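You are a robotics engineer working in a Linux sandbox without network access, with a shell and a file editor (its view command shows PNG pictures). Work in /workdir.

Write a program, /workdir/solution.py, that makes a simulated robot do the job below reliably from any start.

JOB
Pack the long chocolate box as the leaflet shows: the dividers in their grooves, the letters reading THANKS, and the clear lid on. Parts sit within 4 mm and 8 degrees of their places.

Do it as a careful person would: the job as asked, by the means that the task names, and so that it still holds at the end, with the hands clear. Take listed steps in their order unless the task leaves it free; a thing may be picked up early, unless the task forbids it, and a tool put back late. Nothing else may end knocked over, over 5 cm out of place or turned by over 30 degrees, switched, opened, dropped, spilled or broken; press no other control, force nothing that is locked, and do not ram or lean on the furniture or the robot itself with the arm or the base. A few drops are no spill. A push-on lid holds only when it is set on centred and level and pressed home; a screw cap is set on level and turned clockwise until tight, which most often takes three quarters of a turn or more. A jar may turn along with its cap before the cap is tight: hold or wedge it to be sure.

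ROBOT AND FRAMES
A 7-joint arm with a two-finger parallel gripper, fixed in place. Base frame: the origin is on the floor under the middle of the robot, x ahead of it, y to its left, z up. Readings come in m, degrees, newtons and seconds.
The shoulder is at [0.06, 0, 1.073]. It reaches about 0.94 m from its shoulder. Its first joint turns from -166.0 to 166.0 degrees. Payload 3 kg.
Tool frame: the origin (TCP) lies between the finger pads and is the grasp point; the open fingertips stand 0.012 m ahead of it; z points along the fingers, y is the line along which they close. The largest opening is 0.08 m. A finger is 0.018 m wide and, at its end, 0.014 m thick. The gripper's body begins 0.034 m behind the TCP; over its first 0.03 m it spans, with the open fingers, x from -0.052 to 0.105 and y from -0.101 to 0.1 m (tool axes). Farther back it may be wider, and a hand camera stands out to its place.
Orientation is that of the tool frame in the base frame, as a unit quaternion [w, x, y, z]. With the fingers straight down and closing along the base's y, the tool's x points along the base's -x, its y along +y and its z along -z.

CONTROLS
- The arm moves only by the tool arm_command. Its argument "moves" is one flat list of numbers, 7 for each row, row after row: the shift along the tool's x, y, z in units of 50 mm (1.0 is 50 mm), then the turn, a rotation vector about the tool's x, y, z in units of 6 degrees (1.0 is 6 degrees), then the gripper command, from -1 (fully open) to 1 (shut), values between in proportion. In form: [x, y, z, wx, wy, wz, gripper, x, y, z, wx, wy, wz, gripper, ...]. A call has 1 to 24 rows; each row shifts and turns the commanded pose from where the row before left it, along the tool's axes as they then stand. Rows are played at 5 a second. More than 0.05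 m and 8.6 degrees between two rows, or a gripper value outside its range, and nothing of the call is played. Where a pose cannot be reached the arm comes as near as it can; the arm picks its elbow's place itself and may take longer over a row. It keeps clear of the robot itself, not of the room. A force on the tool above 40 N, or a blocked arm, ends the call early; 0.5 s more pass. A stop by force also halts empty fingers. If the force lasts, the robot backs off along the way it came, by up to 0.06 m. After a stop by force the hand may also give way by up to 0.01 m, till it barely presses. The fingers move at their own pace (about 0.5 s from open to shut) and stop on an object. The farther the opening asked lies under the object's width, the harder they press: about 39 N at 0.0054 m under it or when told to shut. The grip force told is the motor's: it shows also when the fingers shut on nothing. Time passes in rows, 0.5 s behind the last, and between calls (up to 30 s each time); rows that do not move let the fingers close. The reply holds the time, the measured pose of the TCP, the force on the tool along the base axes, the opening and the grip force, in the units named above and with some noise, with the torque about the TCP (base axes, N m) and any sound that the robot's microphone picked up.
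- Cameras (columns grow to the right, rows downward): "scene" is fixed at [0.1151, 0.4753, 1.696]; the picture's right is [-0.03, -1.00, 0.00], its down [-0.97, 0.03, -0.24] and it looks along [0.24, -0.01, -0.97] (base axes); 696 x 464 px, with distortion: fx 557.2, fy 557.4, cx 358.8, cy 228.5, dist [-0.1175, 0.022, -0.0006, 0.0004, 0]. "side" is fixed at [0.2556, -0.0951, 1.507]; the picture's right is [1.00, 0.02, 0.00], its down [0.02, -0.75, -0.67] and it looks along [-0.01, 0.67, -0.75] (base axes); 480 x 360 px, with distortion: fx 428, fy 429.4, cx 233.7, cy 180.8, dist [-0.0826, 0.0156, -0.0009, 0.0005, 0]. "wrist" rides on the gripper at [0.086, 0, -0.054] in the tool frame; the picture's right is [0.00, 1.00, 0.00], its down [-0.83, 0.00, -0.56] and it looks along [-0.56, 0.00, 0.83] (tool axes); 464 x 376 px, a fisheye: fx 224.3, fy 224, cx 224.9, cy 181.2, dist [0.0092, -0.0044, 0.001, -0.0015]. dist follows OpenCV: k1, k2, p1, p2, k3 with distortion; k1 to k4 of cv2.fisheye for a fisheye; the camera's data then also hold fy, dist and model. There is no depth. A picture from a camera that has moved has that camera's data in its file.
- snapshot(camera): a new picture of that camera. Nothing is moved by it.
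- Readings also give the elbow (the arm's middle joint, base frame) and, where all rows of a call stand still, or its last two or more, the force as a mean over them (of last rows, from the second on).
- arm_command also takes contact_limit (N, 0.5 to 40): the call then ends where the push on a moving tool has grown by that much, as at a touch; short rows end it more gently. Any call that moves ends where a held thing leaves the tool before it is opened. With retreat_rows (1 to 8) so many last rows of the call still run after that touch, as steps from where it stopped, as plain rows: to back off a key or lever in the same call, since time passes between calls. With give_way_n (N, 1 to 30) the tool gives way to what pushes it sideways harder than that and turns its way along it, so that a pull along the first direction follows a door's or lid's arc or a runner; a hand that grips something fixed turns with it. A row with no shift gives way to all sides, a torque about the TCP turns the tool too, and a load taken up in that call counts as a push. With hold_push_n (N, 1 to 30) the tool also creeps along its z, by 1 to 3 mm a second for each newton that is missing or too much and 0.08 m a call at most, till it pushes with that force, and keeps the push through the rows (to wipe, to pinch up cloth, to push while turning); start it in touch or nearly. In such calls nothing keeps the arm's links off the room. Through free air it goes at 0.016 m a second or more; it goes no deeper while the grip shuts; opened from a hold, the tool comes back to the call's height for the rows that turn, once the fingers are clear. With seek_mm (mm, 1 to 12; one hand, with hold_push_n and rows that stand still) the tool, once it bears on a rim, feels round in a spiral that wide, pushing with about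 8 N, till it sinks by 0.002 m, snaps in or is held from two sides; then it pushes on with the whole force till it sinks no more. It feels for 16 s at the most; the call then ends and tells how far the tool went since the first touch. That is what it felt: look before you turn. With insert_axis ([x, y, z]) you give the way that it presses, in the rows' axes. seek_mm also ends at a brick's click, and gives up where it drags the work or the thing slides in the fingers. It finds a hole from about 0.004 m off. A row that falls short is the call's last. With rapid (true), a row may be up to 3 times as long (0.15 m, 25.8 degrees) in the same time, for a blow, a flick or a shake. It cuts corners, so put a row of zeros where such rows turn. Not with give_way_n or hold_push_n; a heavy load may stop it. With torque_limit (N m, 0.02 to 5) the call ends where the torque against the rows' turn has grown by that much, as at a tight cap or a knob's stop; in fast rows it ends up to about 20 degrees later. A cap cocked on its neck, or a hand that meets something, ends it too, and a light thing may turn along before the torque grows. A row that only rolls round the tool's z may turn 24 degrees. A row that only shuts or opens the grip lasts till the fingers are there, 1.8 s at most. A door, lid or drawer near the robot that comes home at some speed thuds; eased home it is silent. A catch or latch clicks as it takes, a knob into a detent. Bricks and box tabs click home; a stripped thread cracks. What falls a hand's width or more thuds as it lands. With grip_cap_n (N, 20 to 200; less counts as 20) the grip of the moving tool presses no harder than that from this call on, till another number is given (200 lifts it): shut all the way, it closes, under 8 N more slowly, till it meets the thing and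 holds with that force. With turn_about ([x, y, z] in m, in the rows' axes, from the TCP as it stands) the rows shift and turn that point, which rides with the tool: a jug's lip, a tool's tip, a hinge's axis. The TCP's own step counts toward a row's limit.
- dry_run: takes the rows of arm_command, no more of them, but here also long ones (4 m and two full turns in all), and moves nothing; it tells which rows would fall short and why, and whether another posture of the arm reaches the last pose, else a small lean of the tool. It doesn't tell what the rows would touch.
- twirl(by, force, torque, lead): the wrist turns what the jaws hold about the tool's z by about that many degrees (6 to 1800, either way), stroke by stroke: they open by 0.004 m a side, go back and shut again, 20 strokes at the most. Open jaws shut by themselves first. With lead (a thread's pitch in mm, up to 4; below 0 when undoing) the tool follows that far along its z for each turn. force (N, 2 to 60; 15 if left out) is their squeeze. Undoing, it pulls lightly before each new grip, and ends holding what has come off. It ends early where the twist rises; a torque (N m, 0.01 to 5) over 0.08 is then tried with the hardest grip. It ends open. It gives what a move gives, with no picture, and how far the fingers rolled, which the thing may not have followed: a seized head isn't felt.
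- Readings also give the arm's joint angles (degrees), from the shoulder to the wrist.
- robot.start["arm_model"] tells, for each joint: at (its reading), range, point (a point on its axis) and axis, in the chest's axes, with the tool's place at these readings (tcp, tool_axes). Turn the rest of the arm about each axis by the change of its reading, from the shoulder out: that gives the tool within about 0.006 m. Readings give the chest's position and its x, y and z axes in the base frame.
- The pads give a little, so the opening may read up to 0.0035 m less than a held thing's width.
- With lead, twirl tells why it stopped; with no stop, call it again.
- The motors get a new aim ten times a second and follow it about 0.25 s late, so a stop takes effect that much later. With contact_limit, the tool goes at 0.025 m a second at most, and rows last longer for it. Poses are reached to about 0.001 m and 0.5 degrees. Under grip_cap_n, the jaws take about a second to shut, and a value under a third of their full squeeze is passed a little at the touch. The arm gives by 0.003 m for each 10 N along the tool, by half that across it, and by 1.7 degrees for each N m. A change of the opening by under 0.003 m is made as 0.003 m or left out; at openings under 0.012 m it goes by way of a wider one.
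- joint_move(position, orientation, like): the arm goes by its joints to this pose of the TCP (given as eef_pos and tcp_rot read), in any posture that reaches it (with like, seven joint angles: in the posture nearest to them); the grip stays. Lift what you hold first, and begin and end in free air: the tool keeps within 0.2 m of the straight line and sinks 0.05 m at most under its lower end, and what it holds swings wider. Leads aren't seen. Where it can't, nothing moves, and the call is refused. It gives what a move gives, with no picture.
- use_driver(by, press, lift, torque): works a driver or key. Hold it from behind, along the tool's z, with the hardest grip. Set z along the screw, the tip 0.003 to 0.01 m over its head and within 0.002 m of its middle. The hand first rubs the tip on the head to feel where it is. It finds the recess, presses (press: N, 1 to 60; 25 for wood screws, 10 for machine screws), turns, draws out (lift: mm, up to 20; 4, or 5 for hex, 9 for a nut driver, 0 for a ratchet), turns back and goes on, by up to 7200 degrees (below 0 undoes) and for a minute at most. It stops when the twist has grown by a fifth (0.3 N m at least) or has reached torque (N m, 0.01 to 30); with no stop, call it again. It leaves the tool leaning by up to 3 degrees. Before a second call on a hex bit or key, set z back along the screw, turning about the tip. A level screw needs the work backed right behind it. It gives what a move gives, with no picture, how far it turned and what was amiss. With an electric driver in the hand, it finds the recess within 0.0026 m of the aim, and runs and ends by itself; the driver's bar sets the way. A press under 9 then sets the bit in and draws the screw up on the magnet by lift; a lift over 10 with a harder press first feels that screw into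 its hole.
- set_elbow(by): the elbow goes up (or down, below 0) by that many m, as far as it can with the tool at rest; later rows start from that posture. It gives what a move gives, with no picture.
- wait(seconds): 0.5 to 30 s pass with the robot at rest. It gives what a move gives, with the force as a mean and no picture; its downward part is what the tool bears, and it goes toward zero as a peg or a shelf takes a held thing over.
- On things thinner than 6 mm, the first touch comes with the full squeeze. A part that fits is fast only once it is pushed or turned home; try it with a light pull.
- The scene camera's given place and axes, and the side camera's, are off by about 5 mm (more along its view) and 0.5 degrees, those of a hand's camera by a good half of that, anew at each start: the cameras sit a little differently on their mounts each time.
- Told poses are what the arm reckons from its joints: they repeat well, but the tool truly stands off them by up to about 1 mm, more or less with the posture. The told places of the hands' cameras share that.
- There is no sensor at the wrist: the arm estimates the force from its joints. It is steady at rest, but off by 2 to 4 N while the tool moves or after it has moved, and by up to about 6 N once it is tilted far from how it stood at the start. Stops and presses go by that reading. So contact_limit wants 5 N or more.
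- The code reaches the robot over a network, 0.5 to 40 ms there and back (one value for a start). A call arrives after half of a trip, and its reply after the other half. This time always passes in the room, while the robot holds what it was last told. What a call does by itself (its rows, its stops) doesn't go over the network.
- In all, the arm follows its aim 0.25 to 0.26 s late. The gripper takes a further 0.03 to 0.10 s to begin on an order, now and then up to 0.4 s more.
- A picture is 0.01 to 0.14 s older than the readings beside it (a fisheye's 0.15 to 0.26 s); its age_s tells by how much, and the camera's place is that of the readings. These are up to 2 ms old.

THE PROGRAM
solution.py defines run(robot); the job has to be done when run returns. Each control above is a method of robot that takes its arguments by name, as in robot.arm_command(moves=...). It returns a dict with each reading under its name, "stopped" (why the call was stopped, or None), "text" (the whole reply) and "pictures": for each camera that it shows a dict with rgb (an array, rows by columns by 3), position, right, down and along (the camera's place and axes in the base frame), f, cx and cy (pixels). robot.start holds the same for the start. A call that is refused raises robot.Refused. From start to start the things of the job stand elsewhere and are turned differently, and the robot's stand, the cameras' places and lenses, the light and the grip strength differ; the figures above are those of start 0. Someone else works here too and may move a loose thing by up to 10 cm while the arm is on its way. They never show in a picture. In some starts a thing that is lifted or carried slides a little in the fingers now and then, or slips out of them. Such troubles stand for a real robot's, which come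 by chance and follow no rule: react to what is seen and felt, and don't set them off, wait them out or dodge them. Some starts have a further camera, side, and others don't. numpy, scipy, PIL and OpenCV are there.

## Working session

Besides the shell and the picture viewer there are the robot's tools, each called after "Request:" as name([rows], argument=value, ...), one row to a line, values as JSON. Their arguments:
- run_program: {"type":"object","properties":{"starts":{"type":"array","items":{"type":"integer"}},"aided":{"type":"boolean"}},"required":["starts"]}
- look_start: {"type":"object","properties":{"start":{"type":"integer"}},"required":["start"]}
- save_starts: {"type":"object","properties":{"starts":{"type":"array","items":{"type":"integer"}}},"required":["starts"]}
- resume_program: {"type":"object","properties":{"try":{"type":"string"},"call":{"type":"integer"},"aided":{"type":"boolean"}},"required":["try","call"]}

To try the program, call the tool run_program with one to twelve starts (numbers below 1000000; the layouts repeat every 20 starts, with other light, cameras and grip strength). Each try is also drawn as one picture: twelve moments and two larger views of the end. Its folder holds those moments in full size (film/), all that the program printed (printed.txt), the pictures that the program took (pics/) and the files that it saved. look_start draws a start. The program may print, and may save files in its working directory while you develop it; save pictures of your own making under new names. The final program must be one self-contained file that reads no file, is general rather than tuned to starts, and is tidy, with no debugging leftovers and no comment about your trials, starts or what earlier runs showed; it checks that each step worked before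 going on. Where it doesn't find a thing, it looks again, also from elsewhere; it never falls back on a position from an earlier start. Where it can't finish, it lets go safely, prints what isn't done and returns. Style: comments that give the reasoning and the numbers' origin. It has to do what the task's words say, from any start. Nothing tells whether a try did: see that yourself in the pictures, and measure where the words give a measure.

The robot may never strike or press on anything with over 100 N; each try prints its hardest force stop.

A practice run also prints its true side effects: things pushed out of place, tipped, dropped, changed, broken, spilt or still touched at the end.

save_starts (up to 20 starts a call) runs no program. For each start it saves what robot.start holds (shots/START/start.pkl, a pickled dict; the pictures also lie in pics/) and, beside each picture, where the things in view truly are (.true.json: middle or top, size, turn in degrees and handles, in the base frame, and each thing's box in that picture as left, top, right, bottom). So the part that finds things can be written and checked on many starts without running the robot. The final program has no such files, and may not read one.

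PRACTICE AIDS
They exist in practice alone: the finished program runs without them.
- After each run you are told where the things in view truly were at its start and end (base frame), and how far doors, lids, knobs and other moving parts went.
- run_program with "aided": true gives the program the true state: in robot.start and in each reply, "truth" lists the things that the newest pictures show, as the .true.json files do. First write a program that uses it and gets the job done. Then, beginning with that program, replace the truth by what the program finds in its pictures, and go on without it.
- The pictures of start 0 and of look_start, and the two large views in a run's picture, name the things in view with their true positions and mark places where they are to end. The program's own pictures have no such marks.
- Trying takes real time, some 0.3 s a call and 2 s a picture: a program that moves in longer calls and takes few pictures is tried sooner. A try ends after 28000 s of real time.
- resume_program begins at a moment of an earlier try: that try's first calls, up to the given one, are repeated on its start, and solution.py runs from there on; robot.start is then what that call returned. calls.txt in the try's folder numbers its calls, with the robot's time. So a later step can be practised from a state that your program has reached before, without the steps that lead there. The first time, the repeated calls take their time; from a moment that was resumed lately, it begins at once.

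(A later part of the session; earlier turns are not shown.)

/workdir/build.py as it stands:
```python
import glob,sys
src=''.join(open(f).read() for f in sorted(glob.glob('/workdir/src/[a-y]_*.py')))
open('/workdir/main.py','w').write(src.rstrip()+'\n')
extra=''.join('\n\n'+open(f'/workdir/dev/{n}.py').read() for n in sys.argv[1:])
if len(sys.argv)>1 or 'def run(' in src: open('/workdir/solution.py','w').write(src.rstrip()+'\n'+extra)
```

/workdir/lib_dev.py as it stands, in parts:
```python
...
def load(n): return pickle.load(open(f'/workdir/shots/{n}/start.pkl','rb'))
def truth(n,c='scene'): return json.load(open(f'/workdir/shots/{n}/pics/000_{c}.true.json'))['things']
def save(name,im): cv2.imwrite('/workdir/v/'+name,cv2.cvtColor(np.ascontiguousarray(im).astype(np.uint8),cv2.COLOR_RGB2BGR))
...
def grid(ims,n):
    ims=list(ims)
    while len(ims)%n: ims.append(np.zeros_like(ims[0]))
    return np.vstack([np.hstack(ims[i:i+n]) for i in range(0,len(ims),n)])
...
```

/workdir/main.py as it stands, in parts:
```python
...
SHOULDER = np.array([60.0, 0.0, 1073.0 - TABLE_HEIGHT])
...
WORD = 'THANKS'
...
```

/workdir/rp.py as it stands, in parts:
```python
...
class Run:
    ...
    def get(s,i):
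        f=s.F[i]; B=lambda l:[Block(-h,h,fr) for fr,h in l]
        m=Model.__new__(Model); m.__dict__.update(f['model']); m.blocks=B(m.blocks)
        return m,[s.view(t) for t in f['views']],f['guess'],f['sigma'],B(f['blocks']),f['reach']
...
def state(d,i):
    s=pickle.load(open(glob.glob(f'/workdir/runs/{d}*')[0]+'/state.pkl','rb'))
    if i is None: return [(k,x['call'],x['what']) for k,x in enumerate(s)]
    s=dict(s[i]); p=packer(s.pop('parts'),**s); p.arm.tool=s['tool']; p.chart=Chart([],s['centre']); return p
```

```bash
cd /workdir && sed -n 330,640p src/h_pack.py
```

```text
        for slope, spot, angle in product((0, 20, -20, 40, -40), self.free_spots('divider', card[:2, 3]), (0, 40, -40, 80, -80)):
            stand = flat(*spot, azimuth(spot) + heading + angle, CARD[2])
            drop = stand @ turn(y=slope)
            drop = raised(drop, 2 - apply(drop, SIGNS * CARD)[:, 2].min())
            if self.feasible(drop @ inv(self.grip), 14) and self.feasible(stand @ hold, 14):
                break
        else:
            raise Trouble('there is no room to stand the divider')
        self.lower([drop])
        arm.set_opening(7)
        arm.move(stand @ hold, stride=3, touch=TOUCH)
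        self.take('divider', stand, hold)
        arm.move(raised(arm.tool, 20), stride=15)
        self.check_grip(self.look(), x=6, z=0.3)

    def plan_by_faces(self, card):
        """For a fallen divider that stands or leans steeply: the upright pose that the closing fingers
        bring it to, the hold and their opening; or None."""
        lean = np.degrees(np.arctan2(card[2, 1], np.hypot(*card[:2, 1])))
        corners = apply(card, SIGNS * CARD * (1, 0, 1))
        foot = flat(*corners[corners[:, 2].argmin(), :2], heading_of(card @ turn(z=90)) - 90, corners[:, 2].min())
        upright = foot @ turn(x=-lean) @ inv(foot) @ card
        top = apply(upright, SIGNS * CARD)[:, 2].max()
        opening = 16 + 2 * (top - foot[2, 3]) * abs(card[2, 1])
        for depth, pitch, along, spin in product((13, 9, 6), (0, 15, -15, 30), (0, 10, -10), (0, 180)):
            tool = flat(*upright[:2, 3], heading_of(foot) + spin) @ shift(along) @ from_above(top, depth, pitch)
            if (abs(lean) < 40 and top - depth < corners[:, 2].max() - 4
                    and all(self.feasible(tool, width, 'divider') for width in (opening, 2))):
                return upright, inv(upright) @ tool, opening
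        return None

    def edge_holds(self, card):
        """The free holds from edge to edge, with a corner of the fingertips near the card's rim. With
        each comes a turn of the card's frame that has x between the fingers and z towards that rim."""
        for flip in [flip @ quarter for quarter in (turn(), turn(y=90)) for flip in FLIPS]:
            frame, rim = card @ flip, np.abs(flip[:3, 2]) @ CARD
            hinge, rise = frame[:3, 0], frame[2, 2]
            if abs(hinge[2]) > 0.5 or rise < -0.15:
                continue
            ahead = np.cross(hinge, (0, 0, 1)) / np.hypot(*hinge[:2])
            axes = np.column_stack([ahead, hinge, np.cross(ahead, hinge)])
            width = 2 * np.abs(flip[:3, 0]) @ CARD
            for pitch, inset in product((25, -15, 35, -22, 10, 2, -2), (8, 4)):
                # Where the card lies flat, the corner comes right down on what it lies on.
                for depth in (1.5,) if rise < 0.15 else (4, 1.5):
                    corner = raised(pose(apply(frame, (0, 0, rim - inset)), axes), -depth)
                    tool = corner @ DOWN @ turn(y=pitch) @ shift(9 * np.sign(pitch), 0, -12)
                    if all(self.feasible(raised(tool, 2.6), width + more, 'divider') for more in (12, 0)):
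                        yield flip, inv(card) @ tool
                        break

    def resting_poses(self, stage, near):
        """Where to let go of a divider: upright (0), leaning on the side of the rack (1) or flat (2)."""
        if stage == 1:      # between two frames, and at 27 degrees: a steeper one slides off
            for side, along in product((90, -90), (18, -18, 54, -54)):
                edge = self.parts['rack'] @ turn(z=side) @ shift(along, PLATE[0], 2 * PLATE[2] + 1.5)
                if self.bare[self.chart.covered(edge @ shift(y=22), 20, 8)].mean() > 0.7:
                    yield edge @ turn(x=63) @ shift(0, CARD[1], -8.5)
        else:
            for spot, spin in product(self.free_spots('divider', near), range(0, 360, 30)):
                yield flat(*spot, azimuth(spot) + spin, 6 if stage else CARD[2] + 0.5) @ turn(x=45 * stage)

    def plan_by_edges(self, card, stage):
        """This near the table the hand can tip by some 70 degrees: too little to stand a lying divider
        up at once. A hold and a pose of that stage, from which it can go on to the next; or None."""
        holds = [(flip, hold) for flip, hold in self.edge_holds(card) if stage == 2 or abs(flip[0, 0]) > 0.5]
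        for rest in self.resting_poses(stage, card[:2, 3]) if holds else ():
            plans = ((hold, way @ inv(flip)) for way in both_ways(rest) for flip, hold in holds)
            plan = next(((hold, goal) for hold, goal in plans
                         if tilt_of(goal @ hold @ DOWN) < 55 and self.feasible(goal @ hold, 50, 'divider')), None)
            if plan and (stage == 0 or self.plan_by_edges(raised(plan[1], -5 * (stage == 2)), stage - 1)):
                return plan
        return None

    def fetch_fallen_divider(self):
        """Only a divider that lies too flat to be taken by its faces is taken by its edges."""
        for _ in range(5):
            self.arm.set_opening(80)
            card = self.measure_divider(self.origin)
            plan = self.plan_by_faces(card)
            if plan:
                upright, hold, opening = plan
                self.arm.set_opening(opening)
                self.go([hover(upright @ hold)])
                self.pick('divider', upright, hold)
                self.jolted = True
                self.lift()
                return
            plan = next(filter(None, (self.plan_by_edges(card, stage) for stage in range(3))), None)
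            if plan is None:
                raise Trouble('there is no way to take the fallen divider')
            hold, goal = plan
            self.arm.set_opening(span('divider', hold) + 12)
            self.go([hover(card @ hold)])
            self.pick('divider', card, hold, stride=0.6)    # slowly, since the fingertips will touch
            self.lift()
            self.set_down([goal], span('divider', hold) + 12)
        raise Trouble('the fallen divider could not be stood up')

    def place_divider(self, index):
        place_in = partial(groove, index=index)
        if index not in self.grooves:
            if 'divider' in self.parts:
                self.fetch_fallen_divider()
            elif not self.held:
                self.fetch_divider(index)
            if self.jolted:
                self.regrip_divider(index)
            # With the ends taking turns, one nudge makes up for the other.
            self.insert('divider', place_in, True, 14, ENDS[::-1] if index % 2 else ENDS)
            self.grooves.add(index)
        if self.needs_redoing(f'divider {index + 1}', self.shows(SEATED_CARD, place_in, 0.6)):
            self.grooves.remove(index)
            self.take_out('divider', place_in(self.parts['box']))

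    # -- letters

    def plan_letter(self, letter, where):
        """A hold across the letter's height, so that the fingers come down over the box's walls and
        not on the dividers; or None."""
        if tilt_of(where) > 40:
            return None
        places = both_ways(cell(self.parts['box'], letter))[:1 + (letter in TWO_WAY)]
        holds = [from_above(LETTER[2], 11, pitch) for pitch in (0, 10, -10, 20, -20)]
        return self.plan_hold('letter', letter, where, holds, (42, 38), places)

    def free_spots(self, name, near):
        """Bare places on the table to put a part down, the nearest first."""
        room = ndimage.distance_transform_edt(self.bare) * self.chart.CELL
        spots = self.chart.xy[::8, ::8][room[::8, ::8] > 45]
        points = np.column_stack([spots, np.full(len(spots), 5)])
        spots = spots[np.min([block.gap(points) for block in self.others(name)], 0) > 50]
        radius = np.linalg.norm(spots - SHOULDER[:2], axis=1)
        picked = []
        for spot in spots[np.argsort(np.linalg.norm(spots - near, axis=1) + 2 * np.abs(radius - 480).clip(120))]:
            if all(np.linalg.norm(spot - other) > 55 for other in picked):
                picked.append(spot)
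        return picked[:14]

    def letter_drops(self, letter, hold, pitch, spin, spots):
        """Poses to let go of a letter in, with the hand at that pitch and as near that spin as may be.
        If the letter is upright then, it has to be able to go on into the box."""
        for spot, heading in product(spots, sorted(range(100, 380, 30), key=lambda heading: abs(heading - spin))):
            drop = flat(*spot, azimuth(spot) + heading) @ DOWN @ turn(y=pitch) @ pose(axes=hold[:3, :3].T)
            drop = raised(drop, 0.7 - foot_of(drop))
            if self.feasible(drop @ hold, 54, letter) and (tilt_of(drop) > 45 or self.plan_letter(
                    letter, flat(*spot, heading_of(drop), LETTER[2])) is not None):
                yield drop

    def plan_shift(self, letter, where):
        """For a letter that can't go straight into the box: a hold, and some poses to let go of it in."""
        spots = self.free_spots(letter, where[:2, 3])
        for _, hold, pitch in sorted(letter_moves(where), key=lambda move: move[0]):
            if all(self.feasible(where @ hold, span(letter, hold) + more, letter) for more in (12, -4)):
                drops = list(islice(self.letter_drops(letter, hold, pitch, polar(where @ hold)[3], spots), 20))
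                if drops:
                    return hold, drops
        raise Trouble(f'there is no way to take the {letter}')

    def take_letter(self, letter, where, read, hold):
        self.arm.set_opening(span(letter, hold) + 12)
        view, aloft = self.look_over(where @ hold), self.aloft(where)
        if aloft:
            view.be_picky(letter)
        sigma = np.where(np.abs(where[2, :3]) > 0.7, 0.3, 1.5)      # it can't have moved up or down
        seen, share = fit(letter_model(letter, read), [view], where, (*sigma, *(0.6 / sigma)),
                          self.blocks('box', 'rack', 'leaflet'), 6)
        if share < (0.3 if aloft else 0.5):
            raise Missing(letter)
        self.pick(letter, seen, hold)
        self.jolted = tilt_of(seen) % 90 > 5        # a propped letter's tilt is only roughly known
        self.lift()

    def fetch_letter(self, letter):
        for _ in range(5):
            self.arm.set_opening(80)
            where, read = self.measure_letter(letter)
            hold = self.plan_letter(letter, where) if read and not self.aloft(where) else None
            if hold is not None:
                self.take_letter(letter, where, read, hold)
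                return
            hold, drops = self.plan_shift(letter, where)
            self.take_letter(letter, where, read, hold)
            self.set_down(drops, 54)
        raise Trouble(f'the {letter} could not be turned up')

    def place_letter(self, letter):
        place_in = partial(cell, letter=letter)
        if letter not in self.cells:
            if not self.held:
                self.fetch_letter(letter)
            self.insert('letter', place_in, letter in TWO_WAY, 38)
            self.cells.add(letter)
        if self.needs_redoing(f'the letter {letter}', self.shows(Model(stroke_edges(letter)), place_in, 0.7)):
            self.cells.remove(letter)
            self.take_out(letter, place_in(self.parts['box']))

    # -- lid

    def plan_lid(self, lid):
        holds = [from_above(LID[2], 16, pitch) for pitch in (0, 10, -10)]
        return self.plan_hold('lid', 'lid', lid, holds, (60, 62), both_ways(lid_seat(self.parts['box'])))

    def fetch_lid(self):
        if self.plan_lid(self.parts['lid']) is None:
            self.slide_lid()
        hold = self.plan_lid(self.parts['lid'])
        self.arm.set_opening(60)
        lid = self.refit('lid', self.look_over(self.parts['lid'] @ hold))
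        self.pick('lid', lid, hold)
        self.lift()

    def place_lid(self):
        if not self.covered:
            if not self.held:
                self.fetch_lid()
            self.insert('lid', lid_seat, True, 62)
            self.covered = True
        if self.needs_redoing('the lid', self.closed()):
            self.covered = False
            self.take_out('lid', lid_seat(self.parts['box']))

    def closed(self):
        """Whether the lid shows in its place, with the word under it. The box's walls can't be
        made out through the lid, so the letters tell where the box is."""
        box = self.parts['box']
        for back in (60, 30):
            view = self.look_from(box @ flat(0, 0, spin, 115) @ shift(-back) @ DOWN for spin in (90, -90, 0, 180))
            offsets = []
            for letter in WORD:
                where, share = fit(Model(stroke_edges(letter)), [view], cell(box, letter), (2, 2, 1, 1, 1, 2), reach=6)
                if share > 0.7:
                    offsets.append((where - cell(box, letter))[:3, 3])
            if len(offsets) > 3:        # glare or the ribbon may hide one or two
                seat = lid_seat(shift(*np.mean(offsets, 0)[:2]) @ box)
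                lid, share = fit_lid(view, seat, (2, 2, 2, 1, 1, 1))
                if share > 0.5 and in_place(lid, seat):
                    return True
        return False

    # -- the whole

    def put_back(self):
        """Set the held part down where it came from or, failing that, on what is right under it."""
        opening = span(self.held, self.hold) + 12
        try:
            self.set_down([raised(self.origin, 1)], opening)
        except NoWay:
            self.arm.move(raised(self.arm.tool, 15 - self.arm.tool[2, 3]), stride=3, touch=TOUCH)
            self.parts[self.held] = levelled(self.arm.tool @ self.grip)
            self.release(opening)

    def recover(self, trouble):
        """Find out how things stand after a trouble."""
        name = self.held
        if isinstance(trouble, Missing):
            self.search(trouble.name)
        elif name and isinstance(trouble, Slipped):
            self.parts[name] = flat(*self.arm.tool[:2, 3], heading_of(self.arm.tool @ self.grip), half_size(name)[2])
            self.release(self.arm.width + 60)
            if name != 'divider':
                self.search(name)
        elif name == 'divider' and span(name, self.hold) < 2 * CARD[2] - 5:
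            self.jolted = True      # held by its faces, it can be taken anew without being let go
        elif name:
            self.put_back()

    def attempt(self, action, *arguments):
        """Begin a step again after each trouble, a few times; returns whether it was done."""
        last = None
        for _ in range(7):
            try:
                if last:
                    self.recover(last)
                action(*arguments)
                return True
            except Trouble as trouble:
                print(f'Trouble: {trouble}.')
                last = trouble
        self.let_go()
        return False

    def let_go(self):
        with suppress(Trouble):
            if self.held and self.arm.width > EMPTY:
                self.put_back()
        with suppress(Trouble):
            self.release(min(self.arm.width + 12, 80))

    def pack(self):
        """Each stage has to be complete before the next; returns what is not done."""
        if not self.attempt(self.survey):
            return ['anything, since the parts were not found']
        divided = all(self.attempt(self.place_divider, index) for index in range(5))
        undone = [f'divider {i + 1}' for i in range(5) if i not in self.grooves]
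        if self.rack_home and not self.attempt(self.slide_rack, *self.rack_home):
            undone.append('the rack back where it stood')
        # A letter that is hemmed in by others gets a second turn.
        for letter in 2 * WORD if divided else ():
            if letter not in self.cells:
                self.attempt(self.place_letter, letter)
        undone += [f'the letter {letter}' for letter in WORD if letter not in self.cells]
        if len(self.cells) < len(WORD) or not self.attempt(self.place_lid):
            undone.append('the lid')
        return undone + [f'the check of {label}' for label in sorted(self.doubts)]


def run(robot):
    undone = Packer(robot).pack()
    print(f'Not done: {", ".join(undone)}.' if undone else 'The box is packed.')
```

```bash
cd /workdir && cat rp.py lib_dev.py ed.py tr.sh ls.py dev/log.py dev/lrec.py; ls runs/031_start149 | head -20; ls shots | head -50
```

```text
from lib_dev import *
import main as M
from main import *
np.set_printoptions(suppress=True,linewidth=200)
class Run:
    def __init__(s,d):
        s.d=glob.glob(f'/workdir/runs/{d}*')[0]; s.P=pics(s.d); f=glob.glob(s.d+'/**/fits.pkl',recursive=True); s.F=pickle.load(open(f[0],'rb')) if f else []
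    def view(s,t):
        v=View(s.P[t[0]],t[1],t[2],t[3]); v.number=t[0]; return v
    def get(s,i):
        f=s.F[i]; B=lambda l:[Block(-h,h,fr) for fr,h in l]
        m=Model.__new__(Model); m.__dict__.update(f['model']); m.blocks=B(m.blocks)
        return m,[s.view(t) for t in f['views']],f['guess'],f['sigma'],B(f['blocks']),f['reach']
    def list(s,a=0,b=None):
        for i,f in list(enumerate(s.F))[a:b]: print(i,f['caller'],[t[0] for t in f['views']],len(f['model']['points']),round(f['out'][1],2),six_of(inv(f['guess'])@f['out'][0]).round(1),'z',f['out'][0][2,3].round(1))
def overlay(m,v,W,blocks=(),k=3,pad=25,size=None):
    im=up(v.rgb.clip(0,255).astype(np.uint8),k).copy()
    i,px,n,sl=edge_profiles(m,v,W,blocks,2)
    if len(i):
        off,f=nearest_edges(sl,2)
        for p,o,ok in zip(px,off,f): cv2.circle(im,(int((p[0]+.5)*k*16-8),int((p[1]+.5)*k*16-8)),20,(0,255,0) if ok and abs(o)<.9 else (255,0,0),-1,cv2.LINE_AA,4)
    else: px=v.project(W[None,:3,3])
    if size:
        c=((px.min(0)+px.max(0))/2*k).astype(int); im=cv2.copyMakeBorder(im,size[1],size[1],size[0],size[0],0); im=im[c[1]+size[1]//2:c[1]+size[1]*3//2,c[0]+size[0]//2:c[0]+size[0]*3//2].copy()
    cv2.putText(im,str(getattr(v,'number','')),(4,16),0,.55,(255,255,0),1)
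    return im
def shows(r,idx,k=2.5,size=(800,500),cols=2):
    ims=[]
    for i in idx:
        m,vs,g,s,b,_=r.get(i); ims.append(overlay(m,vs[-1],r.F[i]['out'][0],b,k,size=size))
    save('a.png',grid(ims,cols))
class FakeArm:
    opening=80
def packer(parts,**k):
    p=Packer.__new__(Packer); p.arm=FakeArm(); p.parts=Parts(parts); p.grooves=set(); p.cells=set(); p.slots=set(range(5)); p.held=p.grip=None; p.__dict__.update(k); return p
def state(d,i):
    s=pickle.load(open(glob.glob(f'/workdir/runs/{d}*')[0]+'/state.pkl','rb'))
    if i is None: return [(k,x['call'],x['what']) for k,x in enumerate(s)]
    s=dict(s[i]); p=packer(s.pop('parts'),**s); p.arm.tool=s['tool']; p.chart=Chart([],s['centre']); return p
import pickle, json, numpy as np, cv2
def load(n): return pickle.load(open(f'/workdir/shots/{n}/start.pkl','rb'))
def truth(n,c='scene'): return json.load(open(f'/workdir/shots/{n}/pics/000_{c}.true.json'))['things']
def save(name,im): cv2.imwrite('/workdir/v/'+name,cv2.cvtColor(np.ascontiguousarray(im).astype(np.uint8),cv2.COLOR_RGB2BGR))
def up(im,k): return cv2.resize(im,None,fx=k,fy=k,interpolation=cv2.INTER_CUBIC)
from scipy.spatial.transform import Rotation as Rot
def Rq(q): return Rot.from_quat([q[1],q[2],q[3],q[0]]).as_matrix()
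def grid(ims,n):
    ims=list(ims)
    while len(ims)%n: ims.append(np.zeros_like(ims[0]))
    return np.vstack([np.hstack(ims[i:i+n]) for i in range(0,len(ims),n)])
import glob,os
def rundir(k): return sorted(glob.glob(f'/workdir/runs/{k:03d}_*'))
def pics(d,cam='wrist'):
    out=[]
    for f in sorted(glob.glob(f'{d}/pics/*_{cam}.json'),key=lambda f:int(os.path.basename(f).split('_')[0])):
        p=json.load(open(f)); p={k:(np.array(v) if isinstance(v,list) else v) for k,v in p.items()}
        p['rgb']=cv2.imread(f[:-4]+'png')[...,::-1].copy(); p['n']=int(os.path.basename(f).split('_')[0]); out.append(p)
    return out
def alltruth(n):
    d={}
    for k in (n%20,n%20+20,n%20+40):
        for c in ('scene','side','wrist'):
            for t in truth(k,c):
                if 'yaw' in t: d[(t['name'],tuple(t['centre']))]=t
    return list(d.values())
def sub(f,a,b):
    f='/workdir/'+f; s=open(f).read(); assert s.count(a)==1,(f,a,s.count(a)); open(f,'w').write(s.replace(a,b))
def cut(f,a,b,new=''):
    f='/workdir/'+f; s=open(f).read(); assert s.count(a)==1,(f,a,s.count(a)); i=s.index(a); j=s.index(b,i+1) if b else len(s); open(f,'w').write(s[:i]+new+s[j:])
#!/bin/bash
# tr.sh run first last
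grep -v dry_run /workdir/runs/$1/trace.txt | paste -sd' ' | sed 's/ \([0-9]* pic[0-9]\)/\n\1/g' | sed 's/arm_command //; s/  */ /g; s/rows=0 t=None.*//; s/place_[a-z]*\///; s/: the force on the tool changed by as much as was asked[^m]*mm[^m]*/ TOUCH /; s/look_over\/look_from/lo/; s/\/move//' | awk -v a=$2 -v b=$3 '$1>=a && $1<=b' | cut -c1-220
import sys,re
from rp import *
# ls.py run [pattern] [a] [b]
r=Run(sys.argv[1]); pat=sys.argv[2] if len(sys.argv)>2 else ''
a,b=(int(x) for x in (sys.argv[3:]+['0','9999'][len(sys.argv[3:]):]))
for i,f in list(enumerate(r.F))[a:b]:
    c='/'.join(f['caller'].split('/')[-2:])
    if re.search(pat,c): print(i,c,'p'+','.join(str(t[0]) for t in f['views']),f"{f['out'][1]:.2f}",' '.join(f'{x:.1f}' for x in six_of(inv(f['guess'])@f['out'][0])))
import pickle as _pk, traceback as _tb, copy as _cp
_LOG=[]; _N=[0]; _CALL=[0]
_look=Workplace.look
def _lk(self,*a,**k):
    v=_look(self,*a,**k); _N[0]+=1; v.number=_N[0]; v.opening=self.arm.width; v.gain=np.median(v.rgb[100:250,100:350].reshape(-1,3)/np.maximum(v.picture['rgb'][100:250,100:350].reshape(-1,3),1),0); return v
Workplace.look=_lk
_mv=Arm.move
def _move(self,*g,**k):
    try: return _mv(self,*g,**k)
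    finally:
        with open('trace.txt','a') as o: o.write(f"      miss {six_of(inv(g[-1])@self.tool).round(1)}\n")
Arm.move=_move
_fit=fit
def fit(model,views,guess,sigma,blocks=(),reach=8):
    vs=[(v.number,v.opening,v.mount.copy(),v.gain) for v in views]
    r=_fit(model,views,guess,sigma,blocks,reach)
    _LOG.append(dict(model=dict(model.__dict__,blocks=[(b.frame,b.half) for b in model.blocks]),views=vs,guess=guess,sigma=sigma,blocks=[(b.frame,b.half) for b in blocks],reach=reach,out=r,caller='/'.join(f.name for f in _tb.extract_stack()[-4:-1])))
    return r
_STATE=[]
_att=Packer.attempt
def attempt(self,action,*a):
    _STATE.append(dict(call=_CALL[0],what=(action.__name__,*a),parts=dict(self.parts),grooves=set(self.grooves),cells=set(self.cells),slots=set(self.slots),mount=self.mount,tool=self.arm.tool,bare=self.bare,centre=self.centre))
    return _att(self,action,*a)
Packer.attempt=attempt
_run=run
class _R:
    def __init__(s,r): s._r=r; s.start=r.start; s.Refused=r.Refused
    def __getattr__(s,n):
        def f(**k):
            r=getattr(s._r,n)(**k); _CALL[0]+=1
            with open('trace.txt','a') as o:
                o.write(f"{_CALL[0]} pic{_N[0]+(n=='snapshot')} {n} {'/'.join(f.name for f in _tb.extract_stack()[7:-1] if f.name not in ('attempt','_move','play','_lk','look','<genexpr>'))} rows={len(k.get('moves',[]))//7} t={r.get('time_s')} p={r.get('eef_pos')} f={r.get('force')} w={r.get('grip_width')} {r.get('stopped') or ''} {r['text'][:200] if r.get('would fall short') else ''} {r.get('sound') or r.get('sounds') or ''}\n")
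            return r
        return f
def run(robot):
    np.set_printoptions(suppress=True,linewidth=200)
    open('trace.txt','w').close()
    try: _run(_R(robot))
    finally: _pk.dump(_LOG,open('fits.pkl','wb')); _pk.dump(_STATE,open('state.pkl','wb'))
_NAME=dict(zip(WORD,['pink','yellow','green','blue','orange','purple']),lid='clear')
_ins=Packer.insert; _done=set(); _rng=None; _OUT=[]
def _insert(self,kind,*a,**k):
    global _rng
    p=self; arm=p.arm; name=p.held
    if _rng is None: _rng=np.random.default_rng(int(abs(p.parts['box'][0,3])*10))
    rng=_rng
    if kind=='divider' or name in _done: return _ins(self,kind,*a,**k)
    _done.add(name)
    if kind=='lid':
        b=nearest_way(p.parts['box'],arm.tool@p.grip)
        p.go(w@flat(rng.uniform(-50,50),rng.uniform(-15,15),rng.uniform(-25,25),69)@inv(p.grip) for w in both_ways(b)*4)
    else:
        what='rack' if rng.random()<.15 else 'box'
        at=(p.parts['rack']@shift(rng.uniform(-20,20),rng.uniform(-70,70)) if what=='rack' else p.parts['box']@shift(rng.uniform(-100,100),rng.uniform(-15,15)))[:2,3]
        p.go(flat(*at,azimuth(at)+s,76)@DOWN for s in rng.uniform(120,330,8))
    d=rng.normal(size=2)*6; arm.opening=arm.width+14
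    arm.play([arm.row(shift(*d))]*2+[arm.row(np.eye(4))]*2); arm.origin=arm.tool
    T=[t for t in p.robot._r.snapshot(camera='scene')['truth'] if t['name'].startswith(_NAME[name])]
    print('DROP',name,[(apply(inv(p.parts['box']),np.array(t['centre'])*1e3-(0,0,720)).round().tolist(),t.get('tilt')) for t in T],_CALL[0])
    if kind=='lid':
        p.held=None; arm.move(raised(arm.tool,15)); arm.set_opening(80); c=p.parts['box'][:3,3]; V=[]
        for spins in ((210,180,250,290),(150,180,110)): V.append(p.look_from(p.viewpoints(c,270,(15,0,35),spins)))
        V+=list(islice(p.close_views(c),3))
        T=[t for t in p.robot.snapshot(camera='wrist')['truth'] if t['name'].startswith('clear')]
        _pk.dump(dict(views=[(v.picture,v.mount) for v in V],truth=T,parts=dict(p.parts)),open('lid.pkl','wb')); print(T)
        raise SystemExit
    arm.width=0
    raise Slipped('forced')
Packer.insert=_insert
_r2=_run
def _run(robot):
    try: _r2(robot)
    except SystemExit: pass
calls.txt
film
film.png
fits.pkl
lid.pkl
pics
printed.txt
solution.py
state.pkl
trace.txt
0
1
10
11
12
13
14
15
16
17
18
19
2
20
21
22
23
24
25
26
27
28
29
3
30
31
32
33
34
35
36
37
38
39
4
40
41
42
43
44
45
46
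47
48
49
5
50
51
52
53
```

```bash
cd /workdir && python build.py && cat > tbare.py <<'E'
from rp import *
ims=[]; seen=set()
for d in sorted(glob.glob('runs/*/state.pkl'),reverse=True):
    n=int(d.split('start')[1].split('/')[0].split('_')[0])%20
    if n in seen: continue
    s=pickle.load(open(d,'rb'))
    if len(s)<2 or s[1]['bare'] is None: continue
    seen.add(n); x=s[1]
    im=np.dstack([x['bare']*160]*3).astype(np.uint8); o=np.subtract(x['centre'],600)
    P=lambda p:tuple(((p[:2]-o)/2.5).astype(int))
    hull=cv2.convexHull(cv2.findNonZero(x['bare'].astype(np.uint8))); cv2.polylines(im,[hull],True,(0,255,0),1)
    for k,w in x['parts'].items(): cv2.circle(im,P(w[:3,3]),4,(255,0,0) if k in WORD else (255,255,0),-1)
    cv2.circle(im,P(SHOULDER),8,(0,128,255),-1)
    cv2.putText(im,d.split('/')[1],(4,24),0,.9,(255,255,0),2)
    ims.append(cv2.resize(im,(320,320),interpolation=cv2.INTER_AREA))
save('a.png',grid(ims,5)); print(len(ims))
E
python tbare.py
```

```text
20
```

View /workdir/v/a.png

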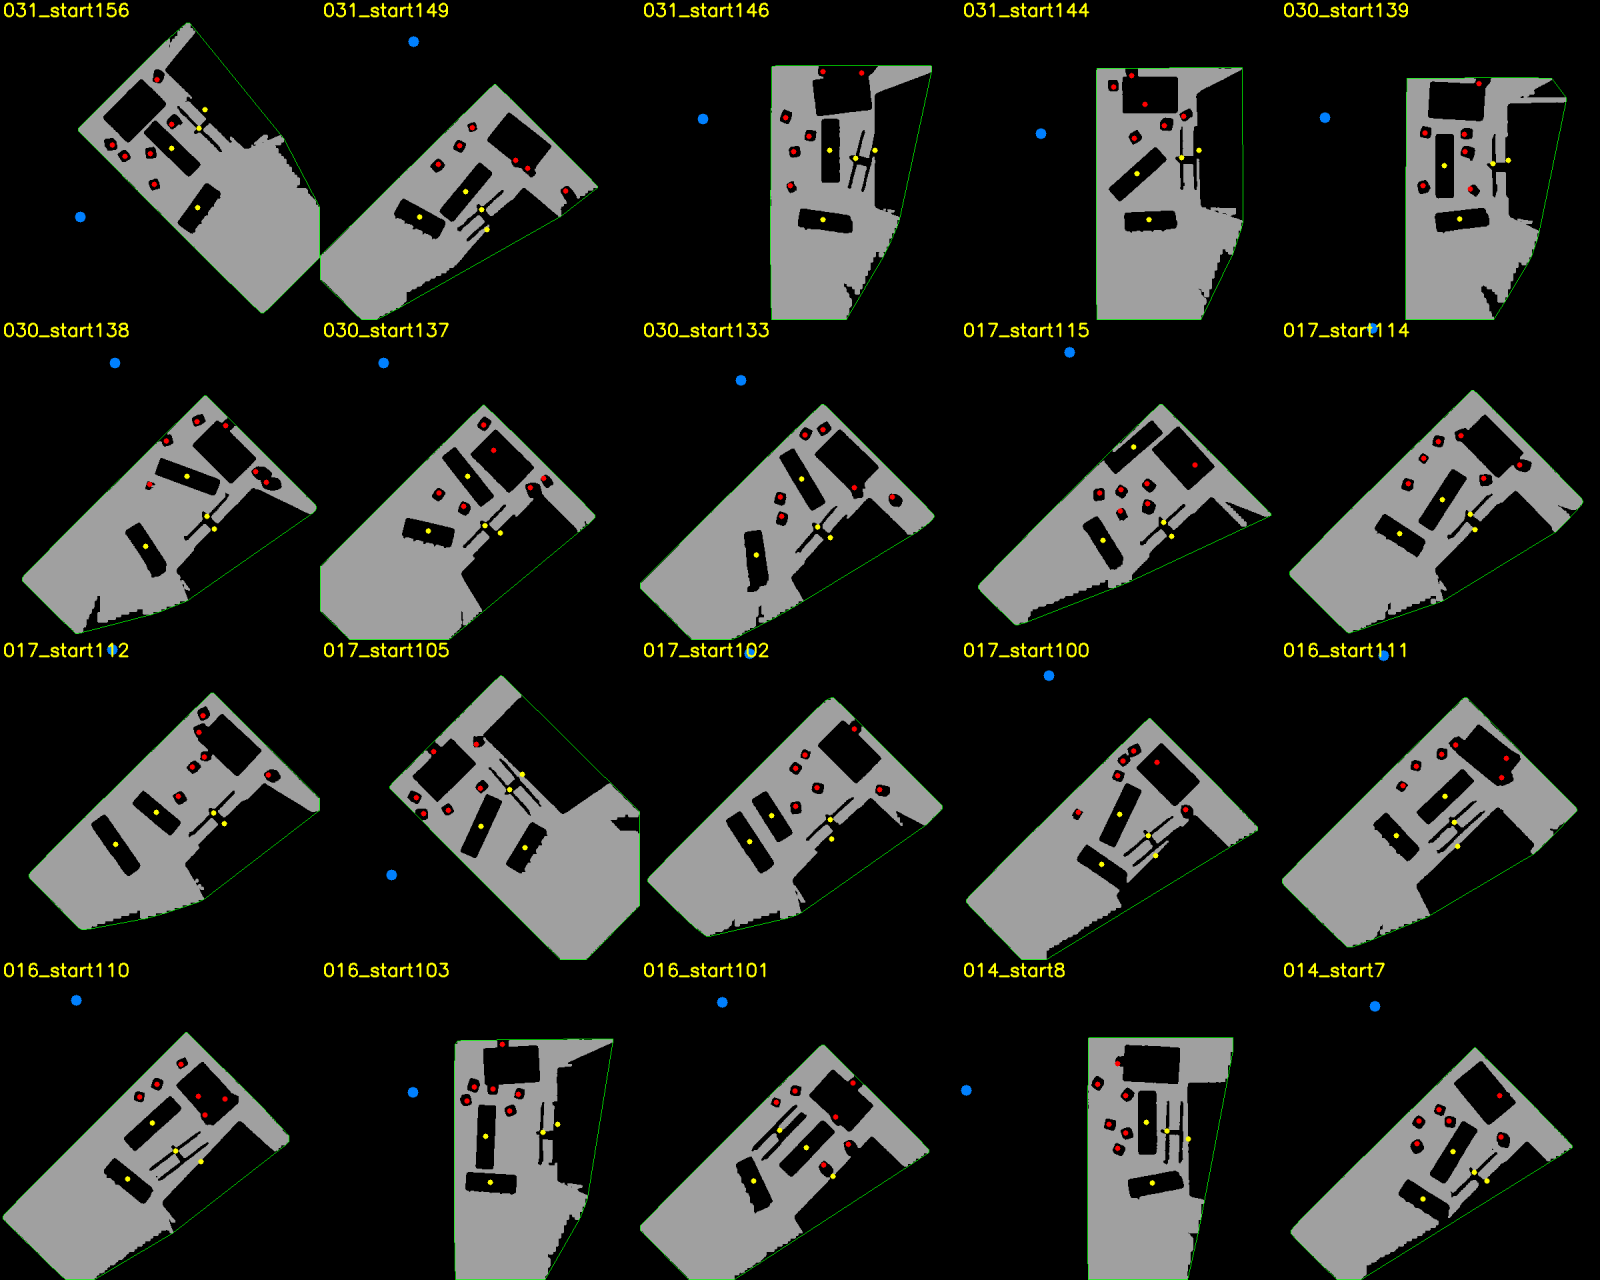

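```bash
cd /workdir && cat > tout.py <<'E'
from rp import *
seen=set(); rows=[]
for d in sorted(glob.glob('runs/*/state.pkl'),reverse=True):
    n=int(d.split('start')[1].split('/')[0].split('_')[0])%20
    if n in seen: continue
    s=pickle.load(open(d,'rb'))
    if len(s)<2 or s[1]['bare'] is None: continue
    seen.add(n); x=s[1]; o=np.subtract(x['centre'],600)
    hull=(cv2.convexHull(cv2.findNonZero(x['bare'].astype(np.uint8)))*2.5+o).astype(np.float32)
    T={}
    for k in (n,n+20,n+40):
        for c in ('scene','side','wrist'):
            try:
                for t in truth(k,c): T[t['name']+str(np.round(t.get('centre',t.get('top',[0])),2))]=t
            except FileNotFoundError: pass
    out=[]
    for t in T.values():
        p=np.array(t.get('centre',t.get('top')))*1e3
        dd=-cv2.pointPolygonTest(hull,(float(p[0]),float(p[1])),True)
        if dd>0 and 'leaflet' not in t['name']: out.append(f"{t['name']} d={dd:.0f} z={p[2]-720:.0f} size={np.round(np.array(t.get('size',[0]))*1e3).astype(int).tolist()}")
    rows.append((n,out))
for n,o in sorted(rows): print(n,'; '.join(o))
E
python tout.py
```

```text
0 
1 sealed wafer carton d=266 z=71 size=[195, 400, 140]
2 sealed wafer carton d=266 z=71 size=[195, 400, 140]
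3 
4 
5 sealed wafer carton d=267 z=71 size=[195, 400, 140]
6 peach wrapping sheet d=212 z=-100 size=[0]; sealed wafer carton d=267 z=71 size=[195, 400, 140]
7 
8 
9 sealed wafer carton d=269 z=71 size=[195, 400, 140]
10 
11 
12 
13 sealed wafer carton d=267 z=71 size=[195, 400, 140]
14 
15 sealed wafer carton d=268 z=71 size=[195, 400, 140]
16 sealed wafer carton d=267 z=71 size=[195, 400, 140]
17 sealed wafer carton d=265 z=71 size=[195, 400, 140]
18 
19 
```

```bash
cd /workdir && python - <<'E'
from lib_dev import *
ims=[]
for n in (9,6,17,1):
    s=load(n); ims.append(s['pictures']['scene']['rgb'])
save('a.png',grid(ims,2))
for n in (9,6):
  for c in ('scene','side','wrist'):
    try:
        for t in truth(n,c):
            if 'wafer' in t['name'] or 'peach' in t['name']: print(n,c,t)
    except FileNotFoundError: pass
E
grep -n "passed its limit" runs/031_start149/trace.txt | cut -c1-260 | head
```

```text
6 scene {'name': 'peach wrapping sheet', 'centre': [0.1, 0.595, 0.62], 'corners': [[0.225, 0.47, 0.62], [0.225, 0.72, 0.62], [-0.025, 0.72, 0.62], [-0.025, 0.47, 0.62]], 'top_z': 0.621, 'own_corners': [[-0.025, 0.72, 0.62], [-0.025, 0.47, 0.62], [0.225, 0.47, 0.62], [0.225, 0.72, 0.62]], 'lies_open': 1.0, 'box': [174, 393, 259, 482]}
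6 side {'name': 'peach wrapping sheet', 'centre': [0.1, 0.595, 0.62], 'corners': [[0.225, 0.47, 0.62], [0.225, 0.72, 0.62], [-0.025, 0.72, 0.62], [-0.025, 0.47, 0.62]], 'top_z': 0.621, 'own_corners': [[-0.025, 0.72, 0.62], [-0.025, 0.47, 0.62], [0.225, 0.47, 0.62], [0.225, 0.72, 0.62]], 'lies_open': 1.0, 'box': [-17, 197, 39, 265]}
6 wrist {'name': 'peach wrapping sheet', 'centre': [0.1, 0.595, 0.62], 'corners': [[0.225, 0.47, 0.62], [0.225, 0.72, 0.62], [-0.025, 0.72, 0.62], [-0.025, 0.47, 0.62]], 'top_z': 0.621, 'own_corners': [[-0.025, 0.72, 0.62], [-0.025, 0.47, 0.62], [0.225, 0.47, 0.62], [0.225, 0.72, 0.62]], 'lies_open': 1.0, 'box': [247, -29, 411, 116]}
1141:809 pic165 arm_command place_letter/fetch_letter/measure_letter/close_views/look_from/go/move rows=9 t=889.4 p=[0.5473, 0.0989, 0.8267] f=[0.6, 0.0, -1.2] w=0.0801 stopped in row 9: the force on the tool passed its limit at 40 N (the readings are from aft
1145:812 pic165 arm_command place_letter/fetch_letter/measure_letter/close_views/look_from/go/move rows=2 t=891.4 p=[0.5484, 0.0984, 0.8269] f=[1.0, -0.6, 0.5] w=0.0801 stopped in row 2: the force on the tool passed its limit at 40 N (the readings are from aft
1149:815 pic165 arm_command place_letter/fetch_letter/measure_letter/close_views/look_from/go/move rows=2 t=893.3 p=[0.5753, 0.0901, 0.8256] f=[-3.4, -0.3, 4.9] w=0.0801 stopped in row 2: the force on the tool passed its limit at 62 N (the readings are from af
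1153:818 pic165 arm_command place_letter/fetch_letter/measure_letter/close_views/look_from/go/move rows=2 t=895.0 p=[0.5754, 0.0902, 0.826] f=[-2.1, 0.1, 3.5] w=0.0801 stopped in row 2: the force on the tool passed its limit at 40 N (the readings are from afte
1509:1063 pic211 arm_command place_letter/fetch_letter/measure_letter/close_views/look_from/go/move rows=4 t=1145.2 p=[0.5525, 0.1663, 0.8096] f=[0.4, -1.1, -1.0] w=0.0801 stopped in row 4: the force on the tool passed its limit at 101 N (the readings are from
1521:1072 pic213 arm_command place_letter/fetch_letter/measure_letter/close_views/look_from/go/move rows=4 t=1150.9 p=[0.5562, 0.1678, 0.809] f=[2.8, 1.1, 0.1] w=0.0801 stopped in row 4: the force on the tool passed its limit at 127 N (the readings are from af
1533:1081 pic215 arm_command place_letter/fetch_letter/measure_letter/close_views/look_from/go/move rows=4 t=1156.6 p=[0.5552, 0.1675, 0.81] f=[0.5, -0.7, 1.3] w=0.0801 stopped in row 4: the force on the tool passed its limit at 76 N (the readings are from aft
1545:1090 pic217 arm_command place_letter/fetch_letter/measure_letter/close_views/look_from/go/move rows=4 t=1162.5 p=[0.5791, 0.1792, 0.81] f=[-0.8, -1.1, -1.8] w=0.0801 stopped in row 4: the force on the tool passed its limit at 56 N (the readings are from a
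```

View /workdir/v/a.png

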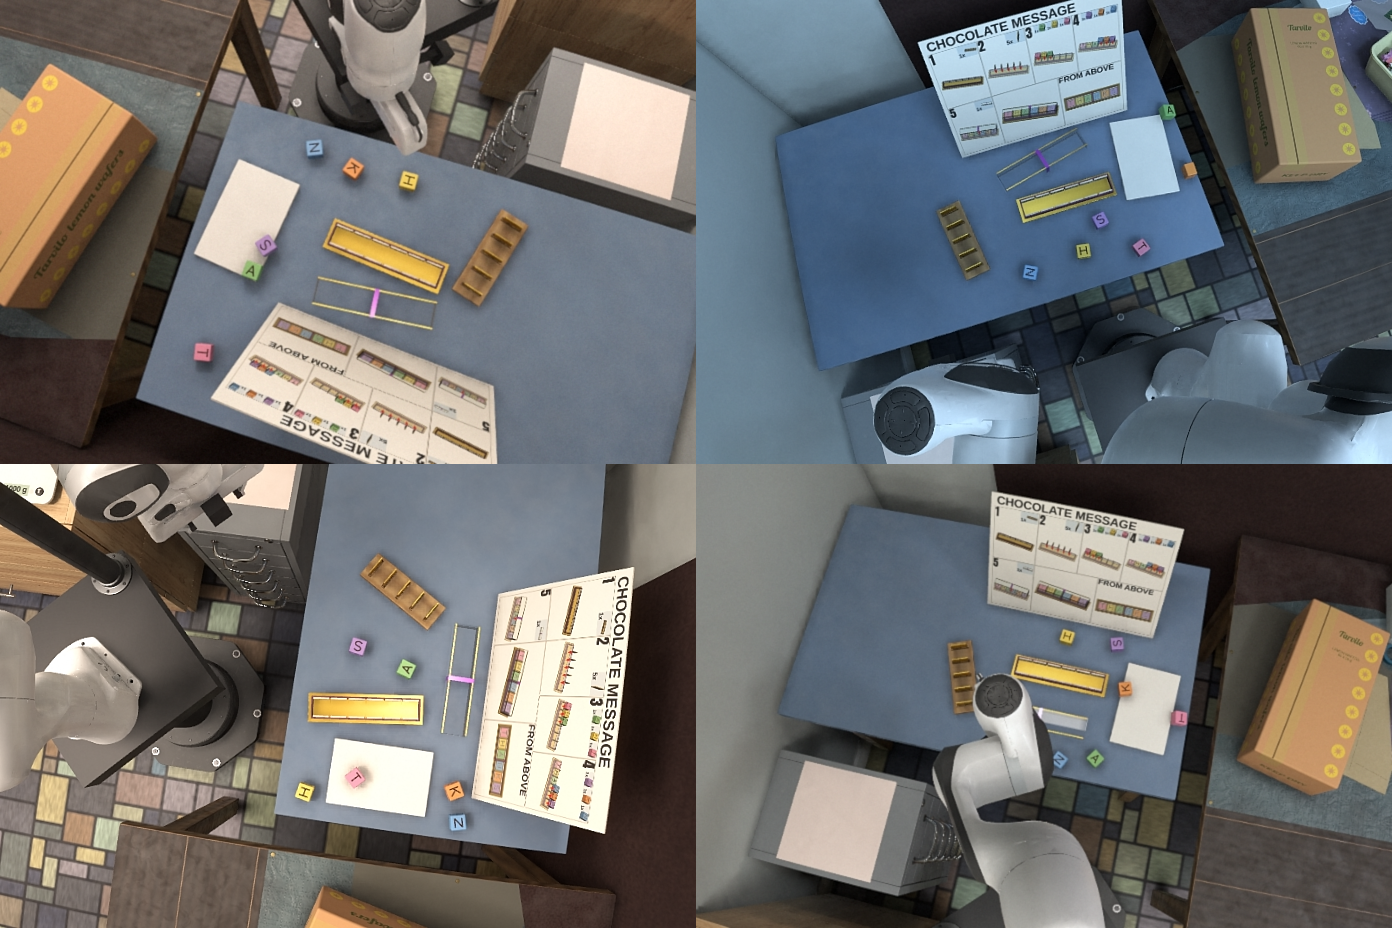

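```bash
cd /workdir && cat runs/031_start144/printed.txt | uniq -c | head -60; grep -n "did not get\|take" runs/031_start144/trace.txt | head -30 | cut -c1-200
```

```text
      1 DROP T [([-20.0, 8.0, 35.0], 34)] 152
      1 Trouble: forced.
      1 Trouble: the T is not to be seen.
      1 Trouble: the fingers did not get the T.
     12 Trouble: there is no free way.
      1 Trouble: the box is not to be seen.
      1 Trouble: there is no free way.
      1 Trouble: the box is not to be seen.
      1 Trouble: there is no free way.
      1 Trouble: the box is not to be seen.
     15 Trouble: there is no free way.
      1 DROP S [([64.0, -3.0, 30.0], 0)] 4473
      1 Trouble: forced.
      1 Trouble: there is no free way.
      1 Trouble: the box is not to be seen.
      1 DROP H [([-52.0, -6.0, 34.0], 46)] 4743
      1 Trouble: forced.
      1 DROP N [([-82.0, -7.0, 41.0], 2)] 4876
      1 Trouble: forced.
      1 DROP K [([-7.0, 6.0, 42.0], 2)] 4965
      1 Trouble: forced.
      1 Trouble: the K is not to be seen.
      1 Trouble: the arm stopped: stopped in row 5: the force on the tool passed its limit at 40 N (the readings are from after the stop); the commanded pose is now the measured one.
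      1 DROP lid [([-24.0, 61.0, 30.0], 89)] 5075
      1 [{'name': 'clear chocolate box lid', 'centre': [0.432, 0.248, 0.751], 'size': [0.222, 0.05, 0.032], 'yaw': -30.0, 'tilt': 90, 'foot_top_z': [0.72, 0.783]}]
42:30 pic8 arm_command place_divider/fetch_divider/pick/take/set_opening rows=2 t=47.3 p=[0.3909, 0.3245, 0.752] f=[-0.1, 0.9, -1.2] w=0.0017   
74:52 pic12 arm_command place_divider/fetch_divider/pick/take/set_opening rows=2 t=72.1 p=[0.4263, 0.3233, 0.7524] f=[-1.2, 2.1, -1.5] w=0.0017   
106:74 pic16 arm_command place_divider/fetch_divider/pick/take/set_opening rows=2 t=97.4 p=[0.4623, 0.3215, 0.7528] f=[-0.5, 2.3, -1.0] w=0.0017   
138:96 pic20 arm_command place_divider/fetch_divider/pick/take/set_opening rows=2 t=122.0 p=[0.4983, 0.3204, 0.753] f=[0.6, 2.1, -1.5] w=0.0017   
170:118 pic24 arm_command place_divider/fetch_divider/pick/take/set_opening rows=2 t=146.9 p=[0.5347, 0.3178, 0.7531] f=[1.9, 0.1, -2.0] w=0.0017   
202:141 pic29 arm_command place_letter/fetch_letter/take_letter/set_opening rows=2 t=171.6 p=[0.5371, 0.04, 0.8105] f=[1.2, 1.4, -1.0] w=0.0416   
203:142 pic29 dry_run place_letter/fetch_letter/take_letter/look_over/look_from/go/way_to/accepts rows=6 t=None p=None f=None w=None   
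204:143 pic29 arm_command place_letter/fetch_letter/take_letter/look_over/look_from/go/move rows=19 t=176.0 p=[0.526, -0.0834, 0.7946] f=[0.9, 2.0, 0.0] w=0.0416   
206:144 pic30 snapshot place_letter/fetch_letter/take_letter/look_over/look_from rows=0 t=None p=None f=None w=None   
207:145 pic30 arm_command place_letter/fetch_letter/take_letter/pick/move rows=4 t=177.4 p=[0.5226, -0.034, 0.7703] f=[0.5, 2.1, -2.6] w=0.0416   
209:146 pic30 arm_command place_letter/fetch_letter/take_letter/pick/move rows=6 t=179.2 p=[0.5226, -0.0339, 0.7468] f=[1.0, 2.2, -0.3] w=0.0416   
211:147 pic30 arm_command place_letter/fetch_letter/take_letter/pick/take/set_opening rows=2 t=180.5 p=[0.5226, -0.0339, 0.7469] f=[1.0, 2.1, -0.2] w=0.029   
212:148 pic30 arm_command place_letter/fetch_letter/take_letter/lift/move rows=5 t=182.1 p=[0.5221, -0.0341, 0.7955] f=[2.3, 0.8, -2.7] w=0.029   
264:187 pic40 arm_command place_letter/fetch_letter/take_letter/set_opening rows=2 t=222.5 p=[0.4031, 0.1604, 0.8102] f=[0.9, 2.4, -3.0] w=0.0419   
265:188 pic40 dry_run place_letter/fetch_letter/take_letter/look_over/look_from/go/way_to/accepts rows=8 t=None p=None f=None w=None   
266:189 pic40 arm_command place_letter/fetch_letter/take_letter/look_over/look_from/go/move rows=24 t=227.9 p=[0.3686, 0.1931, 0.7964] f=[-0.6, 3.5, -1.2] w=0.0419   
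267:190 pic40 arm_command place_letter/fetch_letter/take_letter/look_over/look_from/go/move rows=1 t=228.6 p=[0.3686, 0.1931, 0.7962] f=[0.5, 3.3, -2.0] w=0.0419   
269:191 pic41 snapshot place_letter/fetch_letter/take_letter/look_over/look_from rows=0 t=None p=None f=None w=None   
270:192 pic41 arm_command place_letter/fetch_letter/take_letter/pick/move rows=4 t=230.2 p=[0.4143, 0.1731, 0.8001] f=[0.0, 1.8, -1.7] w=0.0419   
272:193 pic41 arm_command place_letter/fetch_letter/take_letter/pick/move rows=6 t=231.9 p=[0.4141, 0.1738, 0.7768] f=[0.7, 2.4, -2.9] w=0.0419   
274:194 pic41 arm_command place_letter/fetch_letter/take_letter/pick/take/set_opening rows=2 t=233.8 p=[0.4142, 0.1736, 0.7776] f=[-0.1, 2.4, -0.9] w=0.001   
275:195 pic41 arm_command place_letter/fetch_letter/take_letter/pick/take/release/set_opening rows=2 t=235.0 p=[0.4143, 0.1735, 0.7763] f=[0.7, 0.5, -3.2] w=0.0422   
276:196 pic41 arm_command place_letter/fetch_letter/take_letter/pick/take/release/lift/move rows=3 t=236.1 p=[0.4146, 0.1736, 0.7962] f=[0.4, 0.8, -0.1] w=0.0422   
355:269 pic46 arm_command place_letter/fetch_letter/take_letter/set_opening rows=2 t=254.3 p=[0.3736, 0.2361, 0.8101] f=[0.6, 2.4, -2.5] w=0.038   
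356:270 pic46 dry_run place_letter/fetch_letter/take_letter/look_over/look_from/go/way_to/accepts rows=2 t=None p=None f=None w=None  would fall short: row 2 (row 2: joint 6, 7 at its end (1 is at the
357:271 pic46 dry_run place_letter/fetch_letter/take_letter/look_over/look_from/go/way_to/accepts rows=4 t=None p=None f=None w=None  would fall short: row 4 (row 4: joint 6, 7 at its end (1 is at the
358:272 pic46 dry_run place_letter/fetch_letter/take_letter/look_over/look_from/go/way_to/accepts rows=4 t=None p=None f=None w=None  would fall short: row 2, 3, 4 (row 2: joint 6, 7 at its end (1 is 
359:273 pic46 dry_run place_letter/fetch_letter/take_letter/look_over/look_from/go/way_to/accepts rows=7 t=None p=None f=None w=None  would fall short: row 5, 6, 7 (row 5: joint 6, 7 at its end (1 is 
360:274 pic46 dry_run place_letter/fetch_letter/take_letter/look_over/look_from/go/way_to/accepts rows=6 t=None p=None f=None w=None  would fall short: row 1, 3, 4, 5, 6 (row 1: joint 6, 7 at its end 
361:275 pic46 dry_run place_letter/fetch_letter/take_letter/look_over/look_from/go/way_to/accepts rows=7 t=None p=None f=None w=None  would fall short: row 1, 4, 5, 6, 7 (row 1: joint 6, 7 at its end 
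```

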